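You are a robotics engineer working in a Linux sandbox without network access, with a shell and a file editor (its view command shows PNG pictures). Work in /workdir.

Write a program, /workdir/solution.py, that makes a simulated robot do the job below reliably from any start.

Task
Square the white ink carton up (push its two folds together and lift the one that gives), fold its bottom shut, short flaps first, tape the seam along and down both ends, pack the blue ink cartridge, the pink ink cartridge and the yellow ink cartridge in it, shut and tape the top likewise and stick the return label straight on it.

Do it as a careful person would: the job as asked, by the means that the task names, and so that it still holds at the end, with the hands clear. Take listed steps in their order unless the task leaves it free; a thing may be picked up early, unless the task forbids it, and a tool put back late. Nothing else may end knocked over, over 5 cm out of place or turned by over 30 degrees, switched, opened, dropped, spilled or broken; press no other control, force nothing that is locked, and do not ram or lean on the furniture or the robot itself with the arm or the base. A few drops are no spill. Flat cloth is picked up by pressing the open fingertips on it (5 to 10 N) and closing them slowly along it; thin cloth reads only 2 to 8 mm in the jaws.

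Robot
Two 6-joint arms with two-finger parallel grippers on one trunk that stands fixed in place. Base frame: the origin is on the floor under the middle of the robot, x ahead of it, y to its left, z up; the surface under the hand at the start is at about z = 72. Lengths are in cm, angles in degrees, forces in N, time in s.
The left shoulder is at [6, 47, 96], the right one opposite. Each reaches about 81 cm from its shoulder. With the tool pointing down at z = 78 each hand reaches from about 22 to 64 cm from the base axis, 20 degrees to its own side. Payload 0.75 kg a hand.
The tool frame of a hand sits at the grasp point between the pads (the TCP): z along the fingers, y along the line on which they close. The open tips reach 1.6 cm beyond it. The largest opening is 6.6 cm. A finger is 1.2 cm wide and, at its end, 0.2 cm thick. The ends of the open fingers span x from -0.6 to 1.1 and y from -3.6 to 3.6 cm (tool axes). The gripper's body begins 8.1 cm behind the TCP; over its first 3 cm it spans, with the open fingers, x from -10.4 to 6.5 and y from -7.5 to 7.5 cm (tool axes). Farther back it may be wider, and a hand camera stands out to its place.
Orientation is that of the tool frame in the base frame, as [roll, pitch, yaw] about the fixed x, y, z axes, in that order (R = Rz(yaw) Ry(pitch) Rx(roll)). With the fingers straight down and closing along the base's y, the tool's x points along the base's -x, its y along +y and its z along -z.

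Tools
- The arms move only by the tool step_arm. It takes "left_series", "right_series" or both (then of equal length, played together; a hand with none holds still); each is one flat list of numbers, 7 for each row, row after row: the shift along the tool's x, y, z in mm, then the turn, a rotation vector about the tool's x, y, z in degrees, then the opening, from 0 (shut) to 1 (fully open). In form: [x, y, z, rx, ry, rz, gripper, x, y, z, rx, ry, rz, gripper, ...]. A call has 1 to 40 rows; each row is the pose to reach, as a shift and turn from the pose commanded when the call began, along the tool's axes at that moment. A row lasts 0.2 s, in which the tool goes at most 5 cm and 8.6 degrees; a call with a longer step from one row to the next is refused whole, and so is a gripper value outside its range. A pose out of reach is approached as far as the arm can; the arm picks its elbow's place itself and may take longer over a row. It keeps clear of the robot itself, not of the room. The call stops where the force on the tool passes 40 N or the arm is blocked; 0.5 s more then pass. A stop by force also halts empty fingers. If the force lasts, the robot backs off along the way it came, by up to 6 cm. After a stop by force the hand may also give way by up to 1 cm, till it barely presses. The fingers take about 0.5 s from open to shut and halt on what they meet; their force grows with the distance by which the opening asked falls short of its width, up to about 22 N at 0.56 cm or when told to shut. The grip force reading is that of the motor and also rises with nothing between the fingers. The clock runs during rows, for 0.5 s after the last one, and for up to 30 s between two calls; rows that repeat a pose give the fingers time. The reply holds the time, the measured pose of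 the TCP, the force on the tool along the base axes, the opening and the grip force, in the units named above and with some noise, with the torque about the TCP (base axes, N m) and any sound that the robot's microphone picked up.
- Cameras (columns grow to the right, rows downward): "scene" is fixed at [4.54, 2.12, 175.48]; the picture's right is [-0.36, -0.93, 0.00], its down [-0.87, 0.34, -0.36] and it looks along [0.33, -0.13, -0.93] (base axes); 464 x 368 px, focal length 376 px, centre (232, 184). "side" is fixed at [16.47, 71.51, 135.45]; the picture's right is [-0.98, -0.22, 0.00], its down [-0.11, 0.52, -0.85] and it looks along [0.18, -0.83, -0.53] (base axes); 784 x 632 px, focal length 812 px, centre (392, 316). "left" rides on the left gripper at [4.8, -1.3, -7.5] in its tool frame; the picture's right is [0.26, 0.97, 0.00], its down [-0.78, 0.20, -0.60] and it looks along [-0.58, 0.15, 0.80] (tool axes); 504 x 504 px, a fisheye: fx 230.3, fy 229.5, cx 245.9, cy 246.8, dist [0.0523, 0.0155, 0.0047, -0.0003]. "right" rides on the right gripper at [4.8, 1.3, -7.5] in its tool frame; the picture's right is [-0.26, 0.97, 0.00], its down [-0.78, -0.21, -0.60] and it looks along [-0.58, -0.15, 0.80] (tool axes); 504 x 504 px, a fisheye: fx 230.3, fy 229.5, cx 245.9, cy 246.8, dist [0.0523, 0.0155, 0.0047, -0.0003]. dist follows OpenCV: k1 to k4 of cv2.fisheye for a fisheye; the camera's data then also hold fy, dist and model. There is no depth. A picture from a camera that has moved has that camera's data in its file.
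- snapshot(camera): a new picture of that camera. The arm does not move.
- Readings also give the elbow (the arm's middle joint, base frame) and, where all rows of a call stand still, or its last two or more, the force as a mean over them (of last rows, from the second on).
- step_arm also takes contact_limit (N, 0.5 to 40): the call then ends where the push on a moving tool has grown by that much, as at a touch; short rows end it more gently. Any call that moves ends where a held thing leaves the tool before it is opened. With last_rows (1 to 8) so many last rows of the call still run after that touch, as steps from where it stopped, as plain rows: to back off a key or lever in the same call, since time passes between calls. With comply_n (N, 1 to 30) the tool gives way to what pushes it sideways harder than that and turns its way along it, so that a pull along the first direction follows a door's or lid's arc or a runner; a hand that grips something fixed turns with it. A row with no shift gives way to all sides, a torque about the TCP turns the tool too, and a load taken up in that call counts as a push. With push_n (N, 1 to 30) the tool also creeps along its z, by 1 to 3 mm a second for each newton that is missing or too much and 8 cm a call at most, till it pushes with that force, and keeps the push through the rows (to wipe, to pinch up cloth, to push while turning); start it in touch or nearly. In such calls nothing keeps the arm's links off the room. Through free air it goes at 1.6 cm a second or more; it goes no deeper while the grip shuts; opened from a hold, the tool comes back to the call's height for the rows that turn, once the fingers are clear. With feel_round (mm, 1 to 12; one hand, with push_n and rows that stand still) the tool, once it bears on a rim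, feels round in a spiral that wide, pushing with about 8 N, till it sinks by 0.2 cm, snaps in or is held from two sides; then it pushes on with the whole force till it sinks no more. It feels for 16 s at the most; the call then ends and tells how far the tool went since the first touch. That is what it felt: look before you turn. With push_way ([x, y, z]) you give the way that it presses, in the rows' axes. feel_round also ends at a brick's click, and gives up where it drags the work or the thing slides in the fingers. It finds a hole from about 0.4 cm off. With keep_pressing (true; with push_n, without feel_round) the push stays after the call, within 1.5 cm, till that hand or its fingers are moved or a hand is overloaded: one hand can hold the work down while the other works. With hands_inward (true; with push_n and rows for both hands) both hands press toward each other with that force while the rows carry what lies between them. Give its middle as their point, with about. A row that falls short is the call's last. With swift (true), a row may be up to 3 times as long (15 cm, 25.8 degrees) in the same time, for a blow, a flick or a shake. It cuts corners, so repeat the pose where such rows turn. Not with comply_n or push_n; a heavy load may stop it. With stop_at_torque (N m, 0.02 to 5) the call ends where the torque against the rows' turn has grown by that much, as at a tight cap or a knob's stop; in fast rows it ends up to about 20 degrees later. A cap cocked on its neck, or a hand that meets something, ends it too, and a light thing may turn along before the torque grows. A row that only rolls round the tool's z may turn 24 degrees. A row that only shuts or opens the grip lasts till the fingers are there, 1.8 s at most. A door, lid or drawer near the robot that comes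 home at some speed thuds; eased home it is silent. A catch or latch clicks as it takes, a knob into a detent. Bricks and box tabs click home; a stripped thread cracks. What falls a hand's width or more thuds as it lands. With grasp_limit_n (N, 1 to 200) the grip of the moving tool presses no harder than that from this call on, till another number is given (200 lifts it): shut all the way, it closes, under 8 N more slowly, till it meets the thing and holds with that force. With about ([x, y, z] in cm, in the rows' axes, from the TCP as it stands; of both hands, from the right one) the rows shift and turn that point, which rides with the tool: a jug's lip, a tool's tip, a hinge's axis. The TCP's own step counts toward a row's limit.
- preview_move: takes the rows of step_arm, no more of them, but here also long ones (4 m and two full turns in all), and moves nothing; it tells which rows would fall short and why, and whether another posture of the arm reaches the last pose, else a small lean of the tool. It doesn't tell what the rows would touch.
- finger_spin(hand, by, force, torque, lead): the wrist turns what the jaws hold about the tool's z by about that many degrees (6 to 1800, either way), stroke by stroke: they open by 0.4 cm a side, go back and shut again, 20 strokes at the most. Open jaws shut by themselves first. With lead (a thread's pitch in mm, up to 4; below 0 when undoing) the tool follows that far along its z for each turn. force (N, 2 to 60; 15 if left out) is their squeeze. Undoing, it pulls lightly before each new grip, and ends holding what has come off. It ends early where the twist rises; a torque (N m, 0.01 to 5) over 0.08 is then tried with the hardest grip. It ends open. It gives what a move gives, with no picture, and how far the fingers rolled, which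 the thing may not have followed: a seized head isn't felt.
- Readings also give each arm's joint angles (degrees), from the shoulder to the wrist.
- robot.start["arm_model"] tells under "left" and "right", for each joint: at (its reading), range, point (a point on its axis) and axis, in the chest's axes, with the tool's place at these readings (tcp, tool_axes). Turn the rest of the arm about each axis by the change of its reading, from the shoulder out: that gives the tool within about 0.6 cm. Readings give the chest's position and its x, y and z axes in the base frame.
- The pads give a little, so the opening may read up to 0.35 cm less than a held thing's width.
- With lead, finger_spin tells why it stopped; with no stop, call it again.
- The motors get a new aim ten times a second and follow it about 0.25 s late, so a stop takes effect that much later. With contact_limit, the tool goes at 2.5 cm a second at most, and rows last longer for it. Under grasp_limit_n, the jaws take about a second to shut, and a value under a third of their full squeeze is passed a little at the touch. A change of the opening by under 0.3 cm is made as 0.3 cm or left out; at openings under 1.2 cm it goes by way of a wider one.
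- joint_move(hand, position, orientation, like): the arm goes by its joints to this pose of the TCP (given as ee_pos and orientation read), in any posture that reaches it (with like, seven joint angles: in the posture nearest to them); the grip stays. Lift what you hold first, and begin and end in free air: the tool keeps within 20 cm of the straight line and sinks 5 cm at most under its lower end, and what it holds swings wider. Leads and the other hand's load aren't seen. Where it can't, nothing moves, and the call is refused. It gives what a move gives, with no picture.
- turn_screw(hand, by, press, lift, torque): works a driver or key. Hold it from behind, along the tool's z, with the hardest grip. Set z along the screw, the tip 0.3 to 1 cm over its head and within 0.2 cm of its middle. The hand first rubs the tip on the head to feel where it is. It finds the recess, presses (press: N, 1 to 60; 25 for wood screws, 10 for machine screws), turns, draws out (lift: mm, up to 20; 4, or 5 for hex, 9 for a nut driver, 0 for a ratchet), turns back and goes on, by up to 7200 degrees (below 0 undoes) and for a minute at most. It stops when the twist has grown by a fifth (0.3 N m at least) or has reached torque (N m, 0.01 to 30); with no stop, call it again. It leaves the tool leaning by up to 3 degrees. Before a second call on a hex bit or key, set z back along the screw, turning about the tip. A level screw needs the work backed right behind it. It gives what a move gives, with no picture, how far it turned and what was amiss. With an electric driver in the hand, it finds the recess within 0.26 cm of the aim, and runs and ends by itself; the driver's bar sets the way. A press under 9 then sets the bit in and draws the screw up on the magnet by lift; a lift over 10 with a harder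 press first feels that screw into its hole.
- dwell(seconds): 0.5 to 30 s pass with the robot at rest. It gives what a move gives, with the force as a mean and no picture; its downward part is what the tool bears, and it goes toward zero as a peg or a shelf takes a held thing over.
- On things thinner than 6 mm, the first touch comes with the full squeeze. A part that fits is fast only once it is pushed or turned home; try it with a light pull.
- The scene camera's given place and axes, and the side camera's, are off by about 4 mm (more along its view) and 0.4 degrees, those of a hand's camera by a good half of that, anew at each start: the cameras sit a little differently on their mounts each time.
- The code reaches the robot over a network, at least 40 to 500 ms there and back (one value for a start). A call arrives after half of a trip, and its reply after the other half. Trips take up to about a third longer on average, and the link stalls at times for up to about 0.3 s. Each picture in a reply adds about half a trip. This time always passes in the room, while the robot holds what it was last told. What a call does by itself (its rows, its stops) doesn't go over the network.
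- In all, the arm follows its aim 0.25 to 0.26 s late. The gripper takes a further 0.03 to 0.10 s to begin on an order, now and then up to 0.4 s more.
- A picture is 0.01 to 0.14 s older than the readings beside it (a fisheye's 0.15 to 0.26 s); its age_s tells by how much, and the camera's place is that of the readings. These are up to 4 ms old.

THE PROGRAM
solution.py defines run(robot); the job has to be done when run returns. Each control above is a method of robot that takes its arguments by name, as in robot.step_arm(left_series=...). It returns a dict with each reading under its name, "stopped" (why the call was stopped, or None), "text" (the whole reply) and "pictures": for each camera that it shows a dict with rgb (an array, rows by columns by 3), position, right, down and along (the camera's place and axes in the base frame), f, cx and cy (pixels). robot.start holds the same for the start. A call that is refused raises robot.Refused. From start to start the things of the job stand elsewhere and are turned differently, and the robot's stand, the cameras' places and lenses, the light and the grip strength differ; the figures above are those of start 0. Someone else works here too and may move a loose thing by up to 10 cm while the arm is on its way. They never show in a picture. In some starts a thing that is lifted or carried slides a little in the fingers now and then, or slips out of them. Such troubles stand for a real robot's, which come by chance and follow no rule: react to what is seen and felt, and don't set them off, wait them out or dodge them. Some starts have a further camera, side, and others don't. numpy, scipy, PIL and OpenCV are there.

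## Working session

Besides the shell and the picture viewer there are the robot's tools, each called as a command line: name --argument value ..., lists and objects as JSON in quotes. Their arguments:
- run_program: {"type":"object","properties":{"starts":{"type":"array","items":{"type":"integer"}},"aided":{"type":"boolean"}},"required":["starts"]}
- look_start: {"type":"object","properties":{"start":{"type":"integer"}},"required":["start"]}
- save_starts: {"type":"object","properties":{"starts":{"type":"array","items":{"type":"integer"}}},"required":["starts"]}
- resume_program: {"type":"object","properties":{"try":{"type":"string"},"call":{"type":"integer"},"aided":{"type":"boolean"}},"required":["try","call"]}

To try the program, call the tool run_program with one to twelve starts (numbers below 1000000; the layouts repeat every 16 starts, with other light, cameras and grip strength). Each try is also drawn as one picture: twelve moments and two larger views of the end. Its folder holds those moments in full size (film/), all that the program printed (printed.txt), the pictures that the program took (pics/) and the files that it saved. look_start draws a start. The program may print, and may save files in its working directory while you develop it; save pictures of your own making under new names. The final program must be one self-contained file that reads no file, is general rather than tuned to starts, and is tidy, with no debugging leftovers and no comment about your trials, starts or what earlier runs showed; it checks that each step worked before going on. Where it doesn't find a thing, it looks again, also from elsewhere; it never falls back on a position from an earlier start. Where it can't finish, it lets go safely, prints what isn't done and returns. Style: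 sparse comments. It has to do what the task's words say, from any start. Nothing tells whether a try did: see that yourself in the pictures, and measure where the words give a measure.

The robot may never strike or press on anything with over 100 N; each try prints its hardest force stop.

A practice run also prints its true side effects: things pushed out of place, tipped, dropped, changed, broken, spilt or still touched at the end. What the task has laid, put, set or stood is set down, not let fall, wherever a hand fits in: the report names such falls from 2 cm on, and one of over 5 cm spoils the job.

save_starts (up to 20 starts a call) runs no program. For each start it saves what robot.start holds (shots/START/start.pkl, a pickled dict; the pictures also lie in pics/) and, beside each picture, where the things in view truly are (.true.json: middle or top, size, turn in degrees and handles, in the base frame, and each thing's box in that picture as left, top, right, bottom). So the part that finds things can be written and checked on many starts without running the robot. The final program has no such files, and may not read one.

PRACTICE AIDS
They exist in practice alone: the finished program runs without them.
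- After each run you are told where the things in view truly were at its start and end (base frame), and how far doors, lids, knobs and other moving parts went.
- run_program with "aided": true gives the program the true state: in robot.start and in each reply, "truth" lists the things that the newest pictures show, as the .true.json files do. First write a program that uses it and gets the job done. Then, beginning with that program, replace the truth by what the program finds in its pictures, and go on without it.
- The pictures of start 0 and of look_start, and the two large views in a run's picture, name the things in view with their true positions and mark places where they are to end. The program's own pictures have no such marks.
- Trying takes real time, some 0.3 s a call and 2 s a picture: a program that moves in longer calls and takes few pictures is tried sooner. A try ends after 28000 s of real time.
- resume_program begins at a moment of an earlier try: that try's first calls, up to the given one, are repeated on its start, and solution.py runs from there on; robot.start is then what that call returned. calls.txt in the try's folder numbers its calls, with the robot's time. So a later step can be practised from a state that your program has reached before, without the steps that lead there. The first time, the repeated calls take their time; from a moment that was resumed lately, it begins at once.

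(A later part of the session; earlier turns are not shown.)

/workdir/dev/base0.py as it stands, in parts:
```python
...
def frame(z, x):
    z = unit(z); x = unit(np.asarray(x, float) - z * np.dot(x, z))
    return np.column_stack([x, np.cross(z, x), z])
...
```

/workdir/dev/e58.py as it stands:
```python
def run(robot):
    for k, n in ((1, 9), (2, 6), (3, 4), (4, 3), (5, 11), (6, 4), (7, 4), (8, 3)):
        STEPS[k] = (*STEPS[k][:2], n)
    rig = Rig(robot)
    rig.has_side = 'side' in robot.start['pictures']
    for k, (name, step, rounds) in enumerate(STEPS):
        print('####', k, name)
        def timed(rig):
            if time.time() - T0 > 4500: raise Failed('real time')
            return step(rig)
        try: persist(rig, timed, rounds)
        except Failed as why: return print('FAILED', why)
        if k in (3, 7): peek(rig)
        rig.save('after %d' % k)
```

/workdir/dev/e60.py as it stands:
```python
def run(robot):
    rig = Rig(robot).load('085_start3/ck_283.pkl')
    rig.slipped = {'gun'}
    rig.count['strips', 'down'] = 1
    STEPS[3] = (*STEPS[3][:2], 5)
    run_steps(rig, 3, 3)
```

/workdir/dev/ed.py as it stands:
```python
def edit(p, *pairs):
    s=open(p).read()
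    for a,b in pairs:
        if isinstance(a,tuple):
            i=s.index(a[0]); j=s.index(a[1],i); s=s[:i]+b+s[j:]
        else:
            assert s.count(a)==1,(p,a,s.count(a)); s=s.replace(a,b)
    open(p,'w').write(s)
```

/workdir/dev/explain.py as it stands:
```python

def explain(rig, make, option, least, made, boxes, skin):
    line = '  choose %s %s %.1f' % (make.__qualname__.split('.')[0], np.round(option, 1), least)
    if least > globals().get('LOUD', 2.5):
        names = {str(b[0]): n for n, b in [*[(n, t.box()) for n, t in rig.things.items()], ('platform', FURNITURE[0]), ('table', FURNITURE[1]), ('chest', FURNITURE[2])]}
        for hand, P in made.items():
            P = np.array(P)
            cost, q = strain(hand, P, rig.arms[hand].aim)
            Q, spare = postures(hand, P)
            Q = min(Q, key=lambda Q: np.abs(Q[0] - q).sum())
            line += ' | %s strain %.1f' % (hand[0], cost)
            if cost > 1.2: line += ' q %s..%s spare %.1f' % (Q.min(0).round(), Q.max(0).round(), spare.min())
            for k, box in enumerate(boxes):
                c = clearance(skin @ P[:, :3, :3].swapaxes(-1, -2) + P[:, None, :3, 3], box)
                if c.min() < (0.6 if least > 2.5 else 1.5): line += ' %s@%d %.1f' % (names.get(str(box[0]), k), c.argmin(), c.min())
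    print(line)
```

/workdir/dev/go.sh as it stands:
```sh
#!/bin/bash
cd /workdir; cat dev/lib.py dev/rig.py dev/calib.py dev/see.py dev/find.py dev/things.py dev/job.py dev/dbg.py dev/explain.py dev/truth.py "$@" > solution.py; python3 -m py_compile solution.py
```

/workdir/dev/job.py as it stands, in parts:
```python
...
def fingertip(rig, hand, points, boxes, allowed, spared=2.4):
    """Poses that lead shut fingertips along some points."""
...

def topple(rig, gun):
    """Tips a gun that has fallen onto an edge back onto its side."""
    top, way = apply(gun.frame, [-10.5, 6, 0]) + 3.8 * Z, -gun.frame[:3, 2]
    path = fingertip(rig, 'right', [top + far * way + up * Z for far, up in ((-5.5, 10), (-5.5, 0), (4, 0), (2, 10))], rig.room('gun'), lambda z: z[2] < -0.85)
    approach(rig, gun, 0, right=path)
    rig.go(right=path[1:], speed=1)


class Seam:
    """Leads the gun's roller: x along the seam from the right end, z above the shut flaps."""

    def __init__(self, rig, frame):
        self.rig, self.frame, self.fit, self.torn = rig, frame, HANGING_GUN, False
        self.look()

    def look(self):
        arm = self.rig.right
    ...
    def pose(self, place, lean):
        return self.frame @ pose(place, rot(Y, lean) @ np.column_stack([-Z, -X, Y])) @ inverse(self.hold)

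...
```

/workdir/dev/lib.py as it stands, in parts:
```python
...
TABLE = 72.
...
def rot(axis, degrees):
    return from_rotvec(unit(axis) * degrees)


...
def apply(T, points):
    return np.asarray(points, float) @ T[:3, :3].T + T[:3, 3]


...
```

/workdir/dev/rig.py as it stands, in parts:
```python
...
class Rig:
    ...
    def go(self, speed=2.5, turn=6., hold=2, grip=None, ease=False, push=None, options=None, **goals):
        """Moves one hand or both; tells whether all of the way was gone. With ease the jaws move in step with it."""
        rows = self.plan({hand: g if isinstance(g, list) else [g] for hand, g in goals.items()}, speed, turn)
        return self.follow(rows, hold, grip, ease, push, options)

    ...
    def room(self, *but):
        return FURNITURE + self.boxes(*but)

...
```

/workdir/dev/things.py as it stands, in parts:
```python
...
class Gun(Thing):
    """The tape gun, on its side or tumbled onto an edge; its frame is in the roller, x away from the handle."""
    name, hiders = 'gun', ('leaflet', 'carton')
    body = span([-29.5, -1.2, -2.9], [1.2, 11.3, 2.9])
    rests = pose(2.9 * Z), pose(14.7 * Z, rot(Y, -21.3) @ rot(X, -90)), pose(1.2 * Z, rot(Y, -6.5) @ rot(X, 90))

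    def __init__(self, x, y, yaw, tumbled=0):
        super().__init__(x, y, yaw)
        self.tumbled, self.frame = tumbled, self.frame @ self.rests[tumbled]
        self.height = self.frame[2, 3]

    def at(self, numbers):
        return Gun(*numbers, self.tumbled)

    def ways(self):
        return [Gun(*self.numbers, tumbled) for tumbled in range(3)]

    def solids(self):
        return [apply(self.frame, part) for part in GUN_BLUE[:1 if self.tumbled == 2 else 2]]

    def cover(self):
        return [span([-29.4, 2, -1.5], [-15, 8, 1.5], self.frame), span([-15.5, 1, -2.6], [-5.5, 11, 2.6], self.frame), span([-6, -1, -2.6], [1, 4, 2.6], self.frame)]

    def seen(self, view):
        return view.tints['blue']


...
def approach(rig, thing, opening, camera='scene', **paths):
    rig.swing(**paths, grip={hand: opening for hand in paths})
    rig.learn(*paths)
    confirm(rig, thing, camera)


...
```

View /workdir/runs/089_start3/film.png

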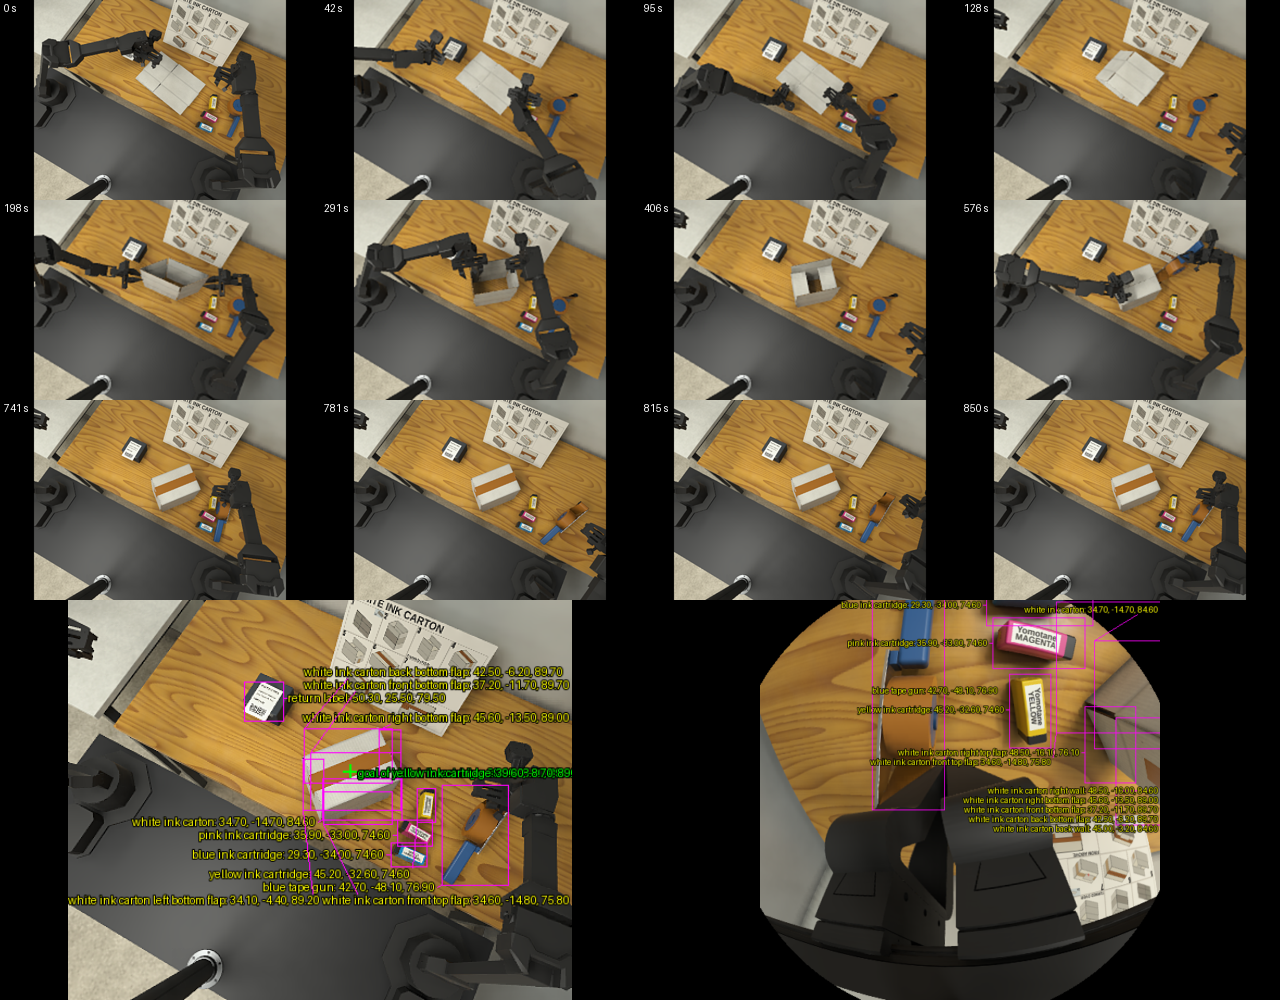

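```bash
cd /workdir; python3 - <<'E'
import sys; sys.path.insert(0,'dev')
from ed import edit
edit('dev/things.py',
('''on its side or tumbled onto an edge''','''on its side or tumbled onto its roll'''),
('''    rests = pose(2.9 * Z), pose(14.7 * Z, rot(Y, -21.3) @ rot(X, -90)), pose(1.2 * Z, rot(Y, -6.5) @ rot(X, 90))
''',''),
('''    def __init__(self, x, y, yaw, tumbled=0):
        super().__init__(x, y, yaw)
        self.tumbled, self.frame = tumbled, self.frame @ self.rests[tumbled]
        self.height = self.frame[2, 3]
''','''    def __init__(self, x, y, yaw, tumbled=False):
        self.tumbled, self.height = tumbled, TABLE + (14.7 if tumbled else 2.9)
        super().__init__(x, y, yaw)
        self.frame = self.frame @ pose(R=rot(Y, -21.3 * tumbled) @ rot(X, -90 * tumbled))
'''),
("for tumbled in range(3)]","for tumbled in (False, True)]"),
("GUN_BLUE[:1 if self.tumbled == 2 else 2]","GUN_BLUE"))
edit('dev/job.py',
(('def topple(rig','class Seam'),'''def topple(rig, gun):
    """Tips a gun that has fallen onto its roll back onto its side; the finger rises, lest the gun slide."""
    hub, way = apply(gun.frame, [-10.5, 6, 0]), -gun.frame[:3, 2]
    points = [hub + far * way + up * Z for far, up in ((-7, 11), (-4.8, 1), (-3.3, 1), (2.5, 6), (1, 13))]
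    path = fingertip(rig, 'right', points, rig.room('gun'), lambda z: z[2] < -0.7 and z @ way > 0.45)
    approach(rig, gun, 0, right=path)
    rig.go(right=path[1:], speed=1)


'''))
E
bash dev/go.sh dev/e60.py
```

```text
(no output)
```

resume_program --try "085_start3" --call 283 --aided true

```text
start 3: the program ran to its end; ended at 826 s after 26 calls; force stops 0; side effects: none; picture: runs/090_start3/film.png
truly, at the start (base frame, cm): white ink carton middle [47.5, 3.5, 72.2], turned -103.0 degrees; blue ink cartridge middle [29.3, -34.0, 74.6], turned 3.0 degrees; white ink carton inside top [43.1, 4.5, 79.8], turned -103.0 degrees; pink ink cartridge middle [36.0, -34.0, 74.6], turned -2.0 degrees; yellow ink cartridge middle [45.2, -32.6, 74.6], turned -74.0 degrees; return label middle [50.3, 25.5, 79.5], turned -90.0 degrees; white ink carton left bottom flap middle [40.0, 8.8, 72.8], turned to 0.0 degrees (shut 90.0, open 0.0); white ink carton front bottom flap middle [38.8, 5.4, 72.2], turned to 0.0 degrees (shut 90.0, open 0.0); white ink carton left wall middle [48.3, 6.9, 72.8], turned to 2.0 degrees (shut 90.0, open 0.0); white ink carton left top flap middle [56.5, 5.1, 72.8], turned to 0.0 degrees (shut 90.0, open 0.0); white ink carton front top flap middle [56.2, 1.5, 72.2], turned to 0.0 degrees (shut 90.0, open 0.0); white ink carton back bottom flap middle [35.6, -9.2, 73.1], turned to 0.0 degrees (shut 90.0, open 0.0); label feeder middle [52.9, 25.5, 75.7], turned -90.0 degrees; white ink carton back wall middle [44.2, -11.1, 73.1], turned to 178.0 degrees (shut 90.0, open 0.0); white ink carton right bottom flap middle [35.2, -12.7, 72.4], turned to -0.0 degrees (shut 90.0, open 0.0); blue tape gun middle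 [46.2, -47.3, 74.9], turned -2.0 degrees
truly, at the end (base frame, cm): white ink carton middle [34.7, -14.7, 84.6], turned -39.0 degrees; blue ink cartridge middle [29.3, -34.0, 74.6], turned 3.0 degrees; white ink carton inside top [39.6, -8.7, 89.1], turned -39.0 degrees; pink ink cartridge middle [35.9, -33.0, 74.6], turned -3.0 degrees; yellow ink cartridge middle [45.2, -32.6, 74.6], turned -74.0 degrees; return label middle [50.3, 25.5, 79.5], turned -90.0 degrees; blue tape gun middle [46.5, -46.7, 74.9], turned 8.0 degrees
truly, parts that move: white ink carton left bottom flap turns from 90 (shut) to 0 (open) degrees: 0 at the start, 0 to 91.1 on the way, 91.1 at the end; white ink carton front bottom flap turns from 90 (shut) to 0 (open) degrees: 0 at the start, 0 to 90.2 on the way, 90.2 at the end; white ink carton left wall turns from 90 (shut) to 0 (open) degrees: 2 at the start, 2 to 87.5 on the way, 87.5 at the end; white ink carton left top flap turns from 90 (shut) to 0 (open) degrees: 0 at the start, 0 to 0 on the way, 0 at the end; white ink carton front top flap turns from 90 (shut) to 0 (open) degrees: 0 at the start, -1.3 to 0 on the way, -1.3 at the end; white ink carton back bottom flap turns from 90 (shut) to 0 (open) degrees: 0 at the start, 0 to 90.4 on the way, 90.4 at the end; white ink carton back wall turns from 90 (shut) to 0 (open) degrees: 178 at the start, 92.5 to 178 on the way, 92.5 at the end; white ink carton right bottom flap turns from 90 (shut) to 0 (open) degrees: -0 at the start, -0 to 94.4 on the way, 94.4 at the end
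```

```bash
cd /workdir; cut -c1-220 runs/09*_start3/out.txt | head -40
```

```text
#### 3 tape its bottom
find q0.95 carton 39.8,-9.3,140.4,87.6,90,90,90,90 err 0.2,-0.6,-0.6,-2.4,nan,nan,nan,nan | off -0.2,0.9,-0.9 
  bare 0.0
  choose fingertip [315  31 300] 0.4
  !! confirm gun not seen 0.44
Again: the gun has moved.
ck round 290 t 748 real 41
find q0.95 carton 39.8,-9.3,140.4,87.6,90,90,90,90 err 0.2,-0.6,-0.6,-2.4,nan,nan,nan,nan | off 0.0,0.0,0.0 
  bare 0.0
  choose fingertip [315  31 300] 0.4
ck round 294 t 769 real 71
find q0.95 carton 39.8,-9.3,140.4,87.5,90,90,90,90 err 0.2,-0.6,-0.6,-2.5,nan,nan,nan,nan | off 0.0,-0.0,0.0 
  bare 0.0
  choose gun_path [-4 10] 1.5
confirm q0.94 gun 55.8,-58.8,-3.2 err -0.3,-0.5,-0.2 | off -0.1,-0.2,-360.2 right
  choose gun_path [-10   0] 2.4
ck round 307 t 819 real 156
find q0.95 carton 39.8,-9.3,140.4,87.5,90,90,90,90 err 0.2,-0.6,-0.6,-2.5,nan,nan,nan,nan | off 0.0,0.0,0.0 
  bare 0.0
ck after 3 309 t 826 real 169
```

```bash
cd /workdir; sed -i 's/(3, 4), (4, 3), (5, 11), (6, 4), (7, 4)/(3, 5), (4, 3), (5, 11), (6, 4), (7, 5)/' dev/e58.py; bash dev/go.sh dev/e58.py; for f in job things rig; do cp dev/$f.py dev/${f}_091.py; done
```

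```text
(no output)
```

run_program --starts '[33,36,41,42,44,45,46,47,53,66,70,71]' --aided true

```text
start 33: the program ran to its end; ended at 1372 s after 594 calls; force stops 0; side effects: none; picture: runs/091_start33/film.png
truly, at the start (base frame, cm): blue ink cartridge middle [34.6, -33.9, 74.6], turned -19.0 degrees; white ink carton inside top [35.4, 3.7, 79.8], turned -88.0 degrees; pink ink cartridge middle [41.3, -33.9, 74.6], turned 9.0 degrees; yellow ink cartridge middle [54.3, -31.0, 74.6], turned 166.0 degrees; return label middle [67.1, 24.5, 79.5], turned -88.0 degrees; white ink carton left bottom flap middle [31.3, 7.1, 72.8], turned to 0.0 degrees (shut 90.0, open 0.0); white ink carton left wall middle [39.8, 7.3, 72.8], turned to 2.0 degrees (shut 90.0, open 0.0); white ink carton front bottom flap middle [31.0, 3.6, 72.2], turned to 0.0 degrees (shut 90.0, open 0.0); white ink carton left top flap middle [48.3, 7.5, 72.8], turned to 0.0 degrees (shut 90.0, open 0.0); blue tape gun middle [62.1, -45.8, 74.9], turned 3.0 degrees; white ink carton front top flap middle [48.7, 4.0, 72.2], turned to 0.0 degrees (shut 90.0, open 0.0); white ink carton back bottom flap middle [31.4, -11.4, 73.1], turned to 0.0 degrees (shut 90.0, open 0.0); white ink carton back wall middle [40.3, -11.2, 73.1], turned to 178.0 degrees (shut 90.0, open 0.0); white ink carton right top flap middle [48.9, -14.5, 72.4], turned to -0.0 degrees (shut 90.0, open 0.0); white ink carton right wall middle [40.4, -14.7, 72.4], turned to 2.0 degrees (shut 90.0, open 0.0); white ink carton right bottom flap middle [31.9, -14.9, 72.4], turned to -0.0 degrees (shut 90.0, open 0.0)
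truly, at the end (base frame, cm): white ink carton middle [43.3, -3.4, 77.2], turned -41.0 degrees; return label middle [40.6, -7.5, 82.5], turned -130.0 degrees
truly, parts that move: white ink carton left bottom flap turns from 90 (shut) to 0 (open) degrees: 0 at the start, -1.1 to 160.1 on the way, 89.7 at the end; white ink carton left wall turns from 90 (shut) to 0 (open) degrees: 2 at the start, 2 to 132.5 on the way, 87.4 at the end; white ink carton front bottom flap turns from 90 (shut) to 0 (open) degrees: 0 at the start, -2.1 to 90.4 on the way, 90 at the end; white ink carton left top flap turns from 90 (shut) to 0 (open) degrees: 0 at the start, -83 to 157 on the way, 94.4 at the end; white ink carton front top flap turns from 90 (shut) to 0 (open) degrees: 0 at the start, -67.3 to 90.4 on the way, 90.2 at the end; white ink carton back bottom flap turns from 90 (shut) to 0 (open) degrees: 0 at the start, -2.1 to 90.5 on the way, 90 at the end; white ink carton back wall turns from 90 (shut) to 0 (open) degrees: 178 at the start, 47.5 to 178 on the way, 92.6 at the end; white ink carton right top flap turns from 90 (shut) to 0 (open) degrees: -0 at the start, -83.7 to 100 on the way, 89.9 at the end

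start 36: the program ran to its end; ended at 1431 s after 618 calls; force stops 0; side effects: none; picture: runs/091_start36/film.png
truly, at the start (base frame, cm): white ink carton middle [37.8, 0.0, 72.2], turned -90.0 degrees; blue ink cartridge middle [24.3, -34.0, 74.6], turned 3.0 degrees; white ink carton inside top [33.3, 0.0, 79.8], turned -90.0 degrees; pink ink cartridge middle [31.0, -34.0, 74.6], turned -2.0 degrees; yellow ink cartridge middle [44.3, -30.5, 74.6], turned 88.0 degrees; return label middle [45.3, 25.5, 79.5], turned -90.0 degrees; white ink carton left wall middle [37.8, 3.5, 72.8], turned to 2.0 degrees (shut 90.0, open 0.0); blue tape gun middle [41.2, -47.3, 74.9], turned -2.0 degrees; white ink carton left bottom flap middle [29.3, 3.5, 72.8], turned to 0.0 degrees (shut 90.0, open 0.0); white ink carton back top flap middle [46.7, -15.0, 73.1], turned to 0.0 degrees (shut 90.0, open 0.0); white ink carton front bottom flap middle [28.9, 0.0, 72.2], turned to 0.0 degrees (shut 90.0, open 0.0); white ink carton back wall middle [37.8, -15.0, 73.1], turned to 178.0 degrees (shut 90.0, open 0.0); white ink carton left top flap middle [46.3, 3.5, 72.8], turned to 0.0 degrees (shut 90.0, open 0.0); white ink carton front top flap middle [46.7, 0.0, 72.2], turned to 0.0 degrees (shut 90.0, open 0.0); white ink carton right bottom flap middle [29.3, -18.5, 72.4], turned to -0.0 degrees (shut 90.0, open 0.0); white ink carton back bottom flap middle [28.9, -15.0, 73.1], turned to 0.0 degrees (shut 90.0, open 0.0)
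truly, at the end (base frame, cm): white ink carton middle [44.0, -4.4, 77.2], turned -42.0 degrees; return label middle [41.4, -8.0, 82.8], turned -132.0 degrees; blue tape gun middle [42.2, -46.5, 74.9], turned 7.0 degrees
truly, parts that move: white ink carton left wall turns from 90 (shut) to 0 (open) degrees: 2 at the start, 2 to 135 on the way, 87.5 at the end; white ink carton left bottom flap turns from 90 (shut) to 0 (open) degrees: 0 at the start, 0 to 163.1 on the way, 90.9 at the end; white ink carton back top flap turns from 90 (shut) to 0 (open) degrees: 0 at the start, -76.9 to 90.3 on the way, 90.2 at the end; white ink carton front bottom flap turns from 90 (shut) to 0 (open) degrees: 0 at the start, -2 to 89.7 on the way, 86.9 at the end; white ink carton back wall turns from 90 (shut) to 0 (open) degrees: 178 at the start, 45 to 178 on the way, 92.5 at the end; white ink carton left top flap turns from 90 (shut) to 0 (open) degrees: 0 at the start, -88.2 to 161.8 on the way, 97.4 at the end; white ink carton front top flap turns from 90 (shut) to 0 (open) degrees: 0 at the start, -61.7 to 90.3 on the way, 90.2 at the end; white ink carton right bottom flap turns from 90 (shut) to 0 (open) degrees: -0 at the start, -0.5 to 156.3 on the way, 89.6 at the end

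start 41: the program ran to its end; ended at 1321 s after 484 calls; force stops 0; side effects: none; picture: runs/091_start41/film.png
truly, at the start (base frame, cm): blue ink cartridge middle [36.4, -32.3, 74.6], turned 18.0 degrees; white ink carton inside top [41.8, 2.0, 79.8], turned -110.0 degrees; pink ink cartridge middle [63.5, -29.2, 74.6], turned -27.0 degrees; yellow ink cartridge middle [44.2, -31.6, 74.6], turned 2.0 degrees; return label middle [59.1, 26.6, 79.5], turned -58.0 degrees; white ink carton left bottom flap middle [39.2, 6.7, 72.8], turned to 0.0 degrees (shut 90.0, open 0.0); white ink carton front bottom flap middle [37.7, 3.5, 72.2], turned to 0.0 degrees (shut 90.0, open 0.0); white ink carton right wall middle [39.8, -16.9, 72.4], turned to 2.0 degrees (shut 90.0, open 0.0); white ink carton left wall middle [47.2, 3.8, 72.8], turned to 2.0 degrees (shut 90.0, open 0.0); white ink carton right bottom flap middle [31.8, -14.0, 72.4], turned to -0.0 degrees (shut 90.0, open 0.0); white ink carton back wall middle [41.0, -13.6, 73.1], turned to 178.0 degrees (shut 90.0, open 0.0); white ink carton back bottom flap middle [32.6, -10.6, 73.1], turned to 0.0 degrees (shut 90.0, open 0.0); white ink carton back top flap middle [49.3, -16.6, 73.1], turned to 0.0 degrees (shut 90.0, open 0.0); white ink carton left top flap middle [55.2, 1.0, 72.8], turned to 0.0 degrees (shut 90.0, open 0.0); white ink carton front top flap middle [54.4, -2.5, 72.2], turned to 0.0 degrees (shut 90.0, open 0.0); blue tape gun middle [62.7, -45.0, 74.9], turned -3.0 degrees
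truly, at the end (base frame, cm): white ink carton middle [46.4, -1.7, 77.2], turned -52.0 degrees; blue ink cartridge middle [44.4, -12.1, 75.3], turned -52.0 degrees; pink ink cartridge middle [39.8, -4.7, 75.1], turned -50.0 degrees; yellow ink cartridge middle [42.2, -7.9, 75.0], turned -50.0 degrees; return label middle [59.1, 26.6, 79.5], turned -58.0 degrees; white ink carton right wall middle [47.4, -15.5, 77.2], turned to 87.5 degrees (shut 90.0, open 0.0); white ink carton left wall middle [33.7, 2.1, 77.2], turned to 87.5 degrees (shut 90.0, open 0.0); white ink carton left top flap middle [36.1, -0.8, 81.6], turned to 95.6 degrees (shut 90.0, open 0.0); white ink carton right top flap middle [45.3, -13.0, 83.8], turned to 60.2 degrees (shut 90.0, open 0.0); white ink carton back wall middle [34.7, -11.6, 77.3], turned to 92.5 degrees (shut 90.0, open 0.0); white ink carton right bottom flap middle [44.9, -12.6, 72.6], turned to 89.7 degrees (shut 90.0, open 0.0); white ink carton left bottom flap middle [36.1, -0.8, 72.6], turned to 89.7 degrees (shut 90.0, open 0.0); white ink carton back top flap middle [32.8, -13.1, 85.3], turned to -37.9 degrees (shut 90.0, open 0.0); white ink carton front top flap middle [47.4, -0.9, 85.9], turned to -20.3 degrees (shut 90.0, open 0.0); white ink carton back bottom flap middle [37.7, -9.3, 72.2], turned to 89.9 degrees (shut 90.0, open 0.0); white ink carton front bottom flap middle [43.4, -4.1, 72.2], turned to 89.9 degrees (shut 90.0, open 0.0)
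truly, parts that move: white ink carton left bottom flap turns from 90 (shut) to 0 (open) degrees: 0 at the start, -0.2 to 159.4 on the way, 89.7 at the end; white ink carton front bottom flap turns from 90 (shut) to 0 (open) degrees: 0 at the start, -1.9 to 90.3 on the way, 89.9 at the end; white ink carton right wall turns from 90 (shut) to 0 (open) degrees: 2 at the start, 2 to 132.9 on the way, 87.5 at the end; white ink carton left wall turns from 90 (shut) to 0 (open) degrees: 2 at the start, 2 to 132.9 on the way, 87.5 at the end; white ink carton right bottom flap turns from 90 (shut) to 0 (open) degrees: -0 at the start, -1.3 to 148.7 on the way, 89.7 at the end; white ink carton back wall turns from 90 (shut) to 0 (open) degrees: 178 at the start, 47.1 to 178 on the way, 92.5 at the end; white ink carton back bottom flap turns from 90 (shut) to 0 (open) degrees: 0 at the start, -1.9 to 90.4 on the way, 89.9 at the end; white ink carton back top flap turns from 90 (shut) to 0 (open) degrees: 0 at the start, -67.3 to 18.6 on the way, -37.9 at the end

start 42: the program ran to its end; ended at 1364 s after 604 calls; force stops 0; side effects: none; picture: runs/091_start42/film.png
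truly, at the start (base frame, cm): blue ink cartridge middle [33.6, -36.6, 74.6], turned 2.0 degrees; white ink carton inside top [35.8, 8.3, 79.8], turned -84.0 degrees; pink ink cartridge middle [57.6, -37.4, 74.6], turned -176.0 degrees; yellow ink cartridge middle [42.9, -32.7, 74.6], turned -174.0 degrees; return label middle [57.2, 30.0, 79.5], turned -119.0 degrees; white ink carton left wall middle [39.8, 12.3, 72.8], turned to 2.0 degrees (shut 90.0, open 0.0); white ink carton left top flap middle [48.3, 13.2, 72.8], turned to 0.0 degrees (shut 90.0, open 0.0); white ink carton left bottom flap middle [31.4, 11.3, 72.8], turned to 0.0 degrees (shut 90.0, open 0.0); white ink carton front top flap middle [49.0, 9.8, 72.2], turned to 0.0 degrees (shut 90.0, open 0.0); white ink carton front bottom flap middle [31.4, 7.8, 72.2], turned to 0.0 degrees (shut 90.0, open 0.0); white ink carton back wall middle [41.9, -6.1, 73.1], turned to 178.0 degrees (shut 90.0, open 0.0); white ink carton back top flap middle [50.7, -5.1, 73.1], turned to 0.0 degrees (shut 90.0, open 0.0); white ink carton back bottom flap middle [33.0, -7.1, 73.1], turned to 0.0 degrees (shut 90.0, open 0.0); white ink carton right wall middle [42.3, -9.6, 72.4], turned to 2.0 degrees (shut 90.0, open 0.0); white ink carton right bottom flap middle [33.8, -10.6, 72.4], turned to -0.0 degrees (shut 90.0, open 0.0); label feeder middle [59.5, 28.7, 75.7], turned -119.0 degrees
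truly, at the end (base frame, cm): white ink carton middle [43.8, -3.5, 77.2], turned -40.0 degrees; return label middle [41.0, -7.4, 82.5], turned -131.0 degrees
truly, parts that move: white ink carton left wall turns from 90 (shut) to 0 (open) degrees: 2 at the start, 2 to 133.5 on the way, 87.4 at the end; white ink carton left top flap turns from 90 (shut) to 0 (open) degrees: 0 at the start, -85.1 to 158.1 on the way, 95 at the end; white ink carton left bottom flap turns from 90 (shut) to 0 (open) degrees: 0 at the start, -0.1 to 162.8 on the way, 89.8 at the end; white ink carton front top flap turns from 90 (shut) to 0 (open) degrees: 0 at the start, -72.7 to 90.4 on the way, 90.2 at the end; white ink carton front bottom flap turns from 90 (shut) to 0 (open) degrees: 0 at the start, -2.1 to 90.5 on the way, 90 at the end; white ink carton back wall turns from 90 (shut) to 0 (open) degrees: 178 at the start, 46.5 to 178 on the way, 92.6 at the end; white ink carton back top flap turns from 90 (shut) to 0 (open) degrees: 0 at the start, -68.8 to 90.3 on the way, 90.1 at the end; white ink carton back bottom flap turns from 90 (shut) to 0 (open) degrees: 0 at the start, -1.8 to 90.5 on the way, 90 at the end

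start 44: the program ran to its end; ended at 1262 s after 473 calls; force stops 0; side effects: none; picture: runs/091_start44/film.png
truly, at the start (base frame, cm): blue ink cartridge middle [24.3, -34.0, 74.6], turned 3.0 degrees; white ink carton inside top [33.3, 0.0, 79.8], turned -90.0 degrees; pink ink cartridge middle [31.0, -34.0, 74.6], turned -2.0 degrees; yellow ink cartridge middle [46.9, -36.2, 74.6], turned 78.0 degrees; return label middle [45.3, 25.5, 79.5], turned -90.0 degrees; white ink carton left wall middle [37.8, 3.5, 72.8], turned to 2.0 degrees (shut 90.0, open 0.0); white ink carton left bottom flap middle [29.3, 3.5, 72.8], turned to 0.0 degrees (shut 90.0, open 0.0); white ink carton front bottom flap middle [28.9, 0.0, 72.2], turned to 0.0 degrees (shut 90.0, open 0.0); white ink carton left top flap middle [46.3, 3.5, 72.8], turned to 0.0 degrees (shut 90.0, open 0.0); white ink carton front top flap middle [46.7, 0.0, 72.2], turned to 0.0 degrees (shut 90.0, open 0.0); white ink carton back wall middle [37.8, -15.0, 73.1], turned to 178.0 degrees (shut 90.0, open 0.0); blue tape gun middle [41.2, -47.3, 74.9], turned -2.0 degrees; white ink carton back bottom flap middle [28.9, -15.0, 73.1], turned to 0.0 degrees (shut 90.0, open 0.0); white ink carton back top flap middle [46.7, -15.0, 73.1], turned to 0.0 degrees (shut 90.0, open 0.0); white ink carton right top flap middle [46.3, -18.5, 72.4], turned to -0.0 degrees (shut 90.0, open 0.0); label feeder middle [47.9, 25.5, 75.7], turned -90.0 degrees
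truly, at the end (base frame, cm): white ink carton middle [33.5, -9.0, 78.2], turned 3.0 degrees; blue ink cartridge middle [41.5, -16.7, 75.8], turned -177.0 degrees; white ink carton inside top [33.9, -16.3, 73.3], turned 3.0 degrees; pink ink cartridge middle [36.3, -16.3, 75.2], turned -175.0 degrees; yellow ink cartridge middle [32.4, -17.2, 75.4], turned -176.0 degrees; return label middle [45.3, 25.5, 79.5], turned -90.0 degrees; white ink carton front top flap middle [33.5, -9.5, 87.1], turned to -0.7 degrees (shut 90.0, open 0.0); white ink carton left top flap middle [26.9, -17.2, 81.9], turned to 97.7 degrees (shut 90.0, open 0.0); white ink carton back top flap middle [35.2, -26.8, 85.4], turned to -32.9 degrees (shut 90.0, open 0.0); white ink carton left wall middle [23.1, -17.3, 77.7], turned to 87.4 degrees (shut 90.0, open 0.0); blue tape gun middle [42.4, -46.6, 74.9], turned 7.0 degrees; white ink carton back wall middle [35.1, -24.2, 77.2], turned to 92.6 degrees (shut 90.0, open 0.0); white ink carton left bottom flap middle [26.9, -16.6, 73.0], turned to 89.6 degrees (shut 90.0, open 0.0); white ink carton front bottom flap middle [33.7, -12.4, 72.7], turned to 86.2 degrees (shut 90.0, open 0.0); white ink carton right top flap middle [42.2, -16.7, 84.2], turned to 60.8 degrees (shut 90.0, open 0.0); white ink carton right wall middle [45.5, -16.0, 77.7], turned to 87.4 degrees (shut 90.0, open 0.0)
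truly, parts that move: white ink carton left wall turns from 90 (shut) to 0 (open) degrees: 2 at the start, 2 to 131.4 on the way, 87.4 at the end; white ink carton left bottom flap turns from 90 (shut) to 0 (open) degrees: 0 at the start, -0.1 to 162.2 on the way, 89.6 at the end; white ink carton front bottom flap turns from 90 (shut) to 0 (open) degrees: 0 at the start, -2.1 to 90.3 on the way, 86.2 at the end; white ink carton left top flap turns from 90 (shut) to 0 (open) degrees: 0 at the start, -89.2 to 162.3 on the way, 97.7 at the end; white ink carton front top flap turns from 90 (shut) to 0 (open) degrees: 0 at the start, -81.5 to 1.4 on the way, -0.7 at the end; white ink carton back wall turns from 90 (shut) to 0 (open) degrees: 178 at the start, 48.6 to 178 on the way, 92.6 at the end; white ink carton back bottom flap turns from 90 (shut) to 0 (open) degrees: 0 at the start, -1.7 to 90.4 on the way, 86.4 at the end; white ink carton back top flap turns from 90 (shut) to 0 (open) degrees: 0 at the start, -59.3 to 18.7 on the way, -32.9 at the end

start 45: the program ran to its end; ended at 1758 s after 685 calls; force stops 0; side effects: none; picture: runs/091_start45/film.png
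truly, at the start (base frame, cm): white ink carton middle [37.8, 0.0, 72.2], turned -90.0 degrees; blue ink cartridge middle [24.3, -34.0, 74.6], turned 3.0 degrees; white ink carton inside top [33.3, 0.0, 79.8], turned -90.0 degrees; pink ink cartridge middle [35.9, -33.0, 74.6], turned 26.0 degrees; yellow ink cartridge middle [46.0, -34.8, 74.6], turned -58.0 degrees; return label middle [45.3, 25.5, 79.5], turned -90.0 degrees; white ink carton left bottom flap middle [29.3, 3.5, 72.8], turned to 0.0 degrees (shut 90.0, open 0.0); white ink carton back wall middle [37.8, -15.0, 73.1], turned to 178.0 degrees (shut 90.0, open 0.0); white ink carton back top flap middle [46.7, -15.0, 73.1], turned to 0.0 degrees (shut 90.0, open 0.0); white ink carton front bottom flap middle [28.9, 0.0, 72.2], turned to 0.0 degrees (shut 90.0, open 0.0); white ink carton left wall middle [37.8, 3.5, 72.8], turned to 2.0 degrees (shut 90.0, open 0.0); blue tape gun middle [41.2, -47.3, 74.9], turned -2.0 degrees; white ink carton back bottom flap middle [28.9, -15.0, 73.1], turned to 0.0 degrees (shut 90.0, open 0.0); white ink carton left top flap middle [46.3, 3.5, 72.8], turned to 0.0 degrees (shut 90.0, open 0.0); white ink carton front top flap middle [46.7, 0.0, 72.2], turned to 0.0 degrees (shut 90.0, open 0.0); label feeder middle [47.9, 25.5, 75.7], turned -90.0 degrees
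truly, at the end (base frame, cm): white ink carton middle [43.6, -4.0, 77.2], turned -40.0 degrees; return label middle [40.5, -8.0, 82.5], turned -132.0 degrees; blue tape gun middle [41.6, -46.3, 74.9], turned 6.0 degrees
truly, parts that move: white ink carton left bottom flap turns from 90 (shut) to 0 (open) degrees: 0 at the start, -0.1 to 162.9 on the way, 89.8 at the end; white ink carton back wall turns from 90 (shut) to 0 (open) degrees: 178 at the start, 48.9 to 178 on the way, 92.6 at the end; white ink carton back top flap turns from 90 (shut) to 0 (open) degrees: 0 at the start, -62.6 to 90.3 on the way, 90.1 at the end; white ink carton front bottom flap turns from 90 (shut) to 0 (open) degrees: 0 at the start, -2 to 90.5 on the way, 90 at the end; white ink carton left wall turns from 90 (shut) to 0 (open) degrees: 2 at the start, 2 to 131.1 on the way, 87.4 at the end; white ink carton back bottom flap turns from 90 (shut) to 0 (open) degrees: 0 at the start, -1.4 to 90.6 on the way, 90 at the end; white ink carton left top flap turns from 90 (shut) to 0 (open) degrees: 0 at the start, -85.2 to 156.1 on the way, 93.5 at the end; white ink carton front top flap turns from 90 (shut) to 0 (open) degrees: 0 at the start, -71.5 to 90.4 on the way, 90.2 at the end

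start 46: the program ran to its end; ended at 1311 s after 559 calls; force stops 2, the hardest at 42 N; side effects: none; picture: runs/091_start46/film.png
truly, at the start (base frame, cm): white ink carton middle [46.3, 4.8, 72.2], turned -93.0 degrees; blue ink cartridge middle [24.3, -34.0, 74.6], turned 3.0 degrees; white ink carton inside top [41.8, 5.0, 79.8], turned -93.0 degrees; pink ink cartridge middle [31.0, -34.0, 74.6], turned -2.0 degrees; yellow ink cartridge middle [40.7, -32.0, 74.6], turned 86.0 degrees; return label middle [45.3, 25.5, 79.5], turned -90.0 degrees; white ink carton left bottom flap middle [38.0, 8.8, 72.8], turned to 0.0 degrees (shut 90.0, open 0.0); white ink carton front bottom flap middle [37.4, 5.3, 72.2], turned to 0.0 degrees (shut 90.0, open 0.0); blue tape gun middle [41.2, -47.3, 74.9], turned -2.0 degrees; white ink carton right bottom flap middle [36.7, -13.2, 72.4], turned to -0.0 degrees (shut 90.0, open 0.0); white ink carton back bottom flap middle [36.5, -9.7, 73.1], turned to 0.0 degrees (shut 90.0, open 0.0); white ink carton left wall middle [46.5, 8.3, 72.8], turned to 2.0 degrees (shut 90.0, open 0.0); white ink carton back wall middle [45.4, -10.2, 73.1], turned to 178.0 degrees (shut 90.0, open 0.0); white ink carton back top flap middle [54.3, -10.7, 73.1], turned to 0.0 degrees (shut 90.0, open 0.0); label feeder middle [47.9, 25.5, 75.7], turned -90.0 degrees; white ink carton left top flap middle [54.9, 7.8, 72.8], turned to 0.0 degrees (shut 90.0, open 0.0)
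truly, at the end (base frame, cm): white ink carton middle [45.1, -1.4, 77.2], turned -50.0 degrees; white ink carton inside top [39.0, -6.5, 73.3], turned -50.0 degrees; pink ink cartridge middle [42.5, -6.2, 75.1], turned 133.0 degrees; yellow ink cartridge middle [40.2, -3.4, 75.1], turned 133.0 degrees; return label middle [45.3, 25.5, 79.5], turned -90.0 degrees; white ink carton right wall middle [46.6, -15.1, 77.8], turned to 87.4 degrees (shut 90.0, open 0.0); white ink carton back wall middle [33.8, -11.8, 78.3], turned to 92.6 degrees (shut 90.0, open 0.0); white ink carton left wall middle [32.2, 2.0, 77.8], turned to 87.4 degrees (shut 90.0, open 0.0); white ink carton left top flap middle [34.9, -0.6, 81.5], turned to 103.5 degrees (shut 90.0, open 0.0); white ink carton right top flap middle [44.7, -12.3, 84.2], turned to 61.6 degrees (shut 90.0, open 0.0); white ink carton front top flap middle [45.6, -0.9, 86.1], turned to -2.3 degrees (shut 90.0, open 0.0); white ink carton back top flap middle [33.3, -12.2, 87.0], turned to -19.0 degrees (shut 90.0, open 0.0); white ink carton right bottom flap middle [43.8, -12.5, 73.1], turned to 89.6 degrees (shut 90.0, open 0.0); white ink carton left bottom flap middle [34.5, -1.0, 73.1], turned to 89.6 degrees (shut 90.0, open 0.0); white ink carton back bottom flap middle [36.4, -9.5, 72.7], turned to 86.1 degrees (shut 90.0, open 0.0); white ink carton front bottom flap middle [41.9, -4.1, 72.2], turned to 86.1 degrees (shut 90.0, open 0.0)
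truly, parts that move: white ink carton left bottom flap turns from 90 (shut) to 0 (open) degrees: 0 at the start, -1.1 to 156.6 on the way, 89.6 at the end; white ink carton front bottom flap turns from 90 (shut) to 0 (open) degrees: 0 at the start, -4.9 to 89.9 on the way, 86.1 at the end; white ink carton right bottom flap turns from 90 (shut) to 0 (open) degrees: -0 at the start, -7.6 to 152 on the way, 89.6 at the end; white ink carton back bottom flap turns from 90 (shut) to 0 (open) degrees: 0 at the start, -1.9 to 90.4 on the way, 86.1 at the end; white ink carton left wall turns from 90 (shut) to 0 (open) degrees: 2 at the start, 2 to 124.9 on the way, 87.4 at the end; white ink carton back wall turns from 90 (shut) to 0 (open) degrees: 178 at the start, 55.1 to 178 on the way, 92.6 at the end; white ink carton back top flap turns from 90 (shut) to 0 (open) degrees: 0 at the start, -72.7 to 12.2 on the way, -19 at the end; white ink carton left top flap turns from 90 (shut) to 0 (open) degrees: 0 at the start, -89.2 to 171.1 on the way, 103.5 at the end

start 47: the program ran to its end; ended at 1531 s after 639 calls; force stops 4, the hardest at 51 N; side effects: none; picture: runs/091_start47/film.png
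truly, at the start (base frame, cm): white ink carton middle [44.3, -1.5, 72.2], turned -71.0 degrees; blue ink cartridge middle [38.2, -34.1, 74.6], turned 23.0 degrees; white ink carton inside top [40.1, -2.9, 79.8], turned -71.0 degrees; pink ink cartridge middle [48.0, -35.5, 74.6], turned 1.0 degrees; yellow ink cartridge middle [56.5, -33.1, 74.6], turned -7.0 degrees; return label middle [49.8, 27.1, 79.5], turned -56.0 degrees; white ink carton back bottom flap middle [40.7, -18.6, 73.1], turned to 0.0 degrees (shut 90.0, open 0.0); white ink carton left bottom flap middle [35.1, -0.9, 72.8], turned to 0.0 degrees (shut 90.0, open 0.0); white ink carton left wall middle [43.2, 1.8, 72.8], turned to 2.0 degrees (shut 90.0, open 0.0); white ink carton front bottom flap middle [35.9, -4.4, 72.2], turned to 0.0 degrees (shut 90.0, open 0.0); white ink carton back wall middle [49.1, -15.7, 73.1], turned to 178.0 degrees (shut 90.0, open 0.0); white ink carton left top flap middle [51.2, 4.5, 72.8], turned to 0.0 degrees (shut 90.0, open 0.0); white ink carton front top flap middle [52.7, 1.3, 72.2], turned to 0.0 degrees (shut 90.0, open 0.0); white ink carton back top flap middle [57.5, -12.9, 73.1], turned to 0.0 degrees (shut 90.0, open 0.0); blue tape gun middle [55.4, -47.8, 74.9], turned 0.0 degrees; label feeder middle [51.9, 28.5, 75.7], turned -56.0 degrees
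truly, at the end (base frame, cm): white ink carton middle [43.2, -3.3, 77.2], turned -41.0 degrees; return label middle [40.1, -7.2, 82.5], turned -131.0 degrees
truly, parts that move: white ink carton back bottom flap turns from 90 (shut) to 0 (open) degrees: 0 at the start, -1.1 to 90.4 on the way, 90 at the end; white ink carton left bottom flap turns from 90 (shut) to 0 (open) degrees: 0 at the start, -1.1 to 164.4 on the way, 91.9 at the end; white ink carton left wall turns from 90 (shut) to 0 (open) degrees: 2 at the start, 2 to 133.2 on the way, 87.5 at the end; white ink carton front bottom flap turns from 90 (shut) to 0 (open) degrees: 0 at the start, -2.2 to 90.5 on the way, 90 at the end; white ink carton back wall turns from 90 (shut) to 0 (open) degrees: 178 at the start, 46.8 to 178 on the way, 92.5 at the end; white ink carton left top flap turns from 90 (shut) to 0 (open) degrees: 0 at the start, -86.7 to 161 on the way, 95.1 at the end; white ink carton front top flap turns from 90 (shut) to 0 (open) degrees: 0 at the start, -73.7 to 90.4 on the way, 90.2 at the end; white ink carton back top flap turns from 90 (shut) to 0 (open) degrees: 0 at the start, -61 to 90.3 on the way, 90.1 at the end

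start 53: the program ran to its end; ended at 1101 s after 472 calls; force stops 0; side effects: none; picture: runs/091_start53/film.png
truly, at the start (base frame, cm): white ink carton middle [37.8, 0.0, 72.2], turned -90.0 degrees; blue ink cartridge middle [24.3, -34.0, 74.6], turned 3.0 degrees; white ink carton inside top [33.3, 0.0, 79.8], turned -90.0 degrees; pink ink cartridge middle [31.0, -34.0, 74.6], turned -2.0 degrees; yellow ink cartridge middle [37.7, -34.0, 74.6], turned 2.0 degrees; return label middle [45.3, 25.5, 79.5], turned -90.0 degrees; blue tape gun middle [41.2, -47.3, 74.9], turned -2.0 degrees; white ink carton left wall middle [37.8, 3.5, 72.8], turned to 2.0 degrees (shut 90.0, open 0.0); white ink carton left bottom flap middle [29.3, 3.5, 72.8], turned to 0.0 degrees (shut 90.0, open 0.0); white ink carton front bottom flap middle [28.9, 0.0, 72.2], turned to 0.0 degrees (shut 90.0, open 0.0); white ink carton left top flap middle [46.3, 3.5, 72.8], turned to 0.0 degrees (shut 90.0, open 0.0); white ink carton right top flap middle [46.3, -18.5, 72.4], turned to -0.0 degrees (shut 90.0, open 0.0); white ink carton front top flap middle [46.7, 0.0, 72.2], turned to 0.0 degrees (shut 90.0, open 0.0); white ink carton right wall middle [37.8, -18.5, 72.4], turned to 2.0 degrees (shut 90.0, open 0.0); white ink carton back top flap middle [46.7, -15.0, 73.1], turned to 0.0 degrees (shut 90.0, open 0.0); white ink carton back wall middle [37.8, -15.0, 73.1], turned to 178.0 degrees (shut 90.0, open 0.0)
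truly, at the end (base frame, cm): white ink carton middle [52.0, 0.0, 77.2], turned -54.0 degrees; blue ink cartridge middle [49.5, -10.1, 75.3], turned 126.0 degrees; white ink carton inside top [45.8, -4.5, 72.8], turned -54.0 degrees; pink ink cartridge middle [47.0, -6.2, 75.0], turned -51.0 degrees; yellow ink cartridge middle [45.3, -2.4, 75.1], turned -52.0 degrees; return label middle [45.3, 25.5, 79.5], turned -90.0 degrees; white ink carton left wall middle [39.4, 4.3, 77.2], turned to 87.4 degrees (shut 90.0, open 0.0); white ink carton left top flap middle [41.8, 1.3, 81.6], turned to 95.5 degrees (shut 90.0, open 0.0); white ink carton left bottom flap middle [41.8, 1.3, 72.5], turned to 89.7 degrees (shut 90.0, open 0.0); white ink carton right wall middle [52.5, -13.8, 77.2], turned to 87.4 degrees (shut 90.0, open 0.0); white ink carton back top flap middle [38.1, -10.8, 85.4], turned to -36.6 degrees (shut 90.0, open 0.0); white ink carton back wall middle [39.9, -9.5, 77.2], turned to 92.6 degrees (shut 90.0, open 0.0); white ink carton right top flap middle [50.4, -11.2, 83.8], turned to 60.0 degrees (shut 90.0, open 0.0); white ink carton right bottom flap middle [50.1, -10.8, 72.5], turned to 89.7 degrees (shut 90.0, open 0.0); white ink carton back bottom flap middle [43.0, -7.3, 72.2], turned to 90.0 degrees (shut 90.0, open 0.0); white ink carton front bottom flap middle [48.9, -2.2, 72.2], turned to 90.0 degrees (shut 90.0, open 0.0)
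truly, parts that move: white ink carton left wall turns from 90 (shut) to 0 (open) degrees: 2 at the start, 2 to 133.6 on the way, 87.4 at the end; white ink carton left bottom flap turns from 90 (shut) to 0 (open) degrees: 0 at the start, -0.2 to 161.8 on the way, 89.7 at the end; white ink carton front bottom flap turns from 90 (shut) to 0 (open) degrees: 0 at the start, -2 to 90.4 on the way, 90 at the end; white ink carton left top flap turns from 90 (shut) to 0 (open) degrees: 0 at the start, -85.6 to 159.4 on the way, 95.5 at the end; white ink carton right top flap turns from 90 (shut) to 0 (open) degrees: -0 at the start, -86.6 to 102.8 on the way, 60 at the end; white ink carton front top flap turns from 90 (shut) to 0 (open) degrees: 0 at the start, -70.5 to 1.6 on the way, -12.4 at the end; white ink carton right wall turns from 90 (shut) to 0 (open) degrees: 2 at the start, 2 to 133.6 on the way, 87.4 at the end; white ink carton back top flap turns from 90 (shut) to 0 (open) degrees: 0 at the start, -65.4 to 10.3 on the way, -36.6 at the end

start 66: the program ran to its end; ended at 1454 s after 585 calls; force stops 0; side effects: none; picture: runs/091_start66/film.png
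truly, at the start (base frame, cm): white ink carton middle [42.8, 0.0, 72.2], turned -90.0 degrees; blue ink cartridge middle [35.4, -32.3, 74.6], turned -170.0 degrees; white ink carton inside top [38.3, 0.0, 79.8], turned -90.0 degrees; pink ink cartridge middle [52.5, -31.2, 74.6], turned -60.0 degrees; yellow ink cartridge middle [42.7, -34.0, 74.6], turned 2.0 degrees; return label middle [50.3, 25.5, 79.5], turned -90.0 degrees; blue tape gun middle [46.2, -47.3, 74.9], turned -2.0 degrees; white ink carton right wall middle [42.8, -18.5, 72.4], turned to 2.0 degrees (shut 90.0, open 0.0); white ink carton left bottom flap middle [34.3, 3.5, 72.8], turned to 0.0 degrees (shut 90.0, open 0.0); white ink carton front bottom flap middle [33.9, 0.0, 72.2], turned to 0.0 degrees (shut 90.0, open 0.0); white ink carton back wall middle [42.8, -15.0, 73.1], turned to 178.0 degrees (shut 90.0, open 0.0); white ink carton right bottom flap middle [34.3, -18.5, 72.4], turned to -0.0 degrees (shut 90.0, open 0.0); white ink carton back top flap middle [51.7, -15.0, 73.1], turned to 0.0 degrees (shut 90.0, open 0.0); white ink carton back bottom flap middle [33.9, -15.0, 73.1], turned to 0.0 degrees (shut 90.0, open 0.0); white ink carton left wall middle [42.8, 3.5, 72.8], turned to 2.0 degrees (shut 90.0, open 0.0); white ink carton left top flap middle [51.3, 3.5, 72.8], turned to 0.0 degrees (shut 90.0, open 0.0)
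truly, at the end (base frame, cm): white ink carton middle [43.5, -3.2, 77.2], turned -41.0 degrees; return label middle [40.5, -7.1, 82.5], turned -131.0 degrees; blue tape gun middle [46.9, -46.5, 74.9], turned 8.0 degrees
truly, parts that move: white ink carton right wall turns from 90 (shut) to 0 (open) degrees: 2 at the start, 2 to 132.8 on the way, 87.4 at the end; white ink carton left bottom flap turns from 90 (shut) to 0 (open) degrees: 0 at the start, 0 to 162.4 on the way, 93.4 at the end; white ink carton front bottom flap turns from 90 (shut) to 0 (open) degrees: 0 at the start, -2.1 to 90.5 on the way, 90 at the end; white ink carton back wall turns from 90 (shut) to 0 (open) degrees: 178 at the start, 47.2 to 178 on the way, 92.6 at the end; white ink carton right bottom flap turns from 90 (shut) to 0 (open) degrees: -0 at the start, -0.2 to 152.1 on the way, 89.7 at the end; white ink carton back top flap turns from 90 (shut) to 0 (open) degrees: 0 at the start, -61 to 90.3 on the way, 90.1 at the end; white ink carton back bottom flap turns from 90 (shut) to 0 (open) degrees: 0 at the start, -2 to 90.5 on the way, 90 at the end; white ink carton left wall turns from 90 (shut) to 0 (open) degrees: 2 at the start, 2 to 132.8 on the way, 87.4 at the end

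start 70: the program ran to its end; ended at 1249 s after 494 calls; force stops 1, the hardest at 43 N; side effects: none; picture: runs/091_start70/film.png
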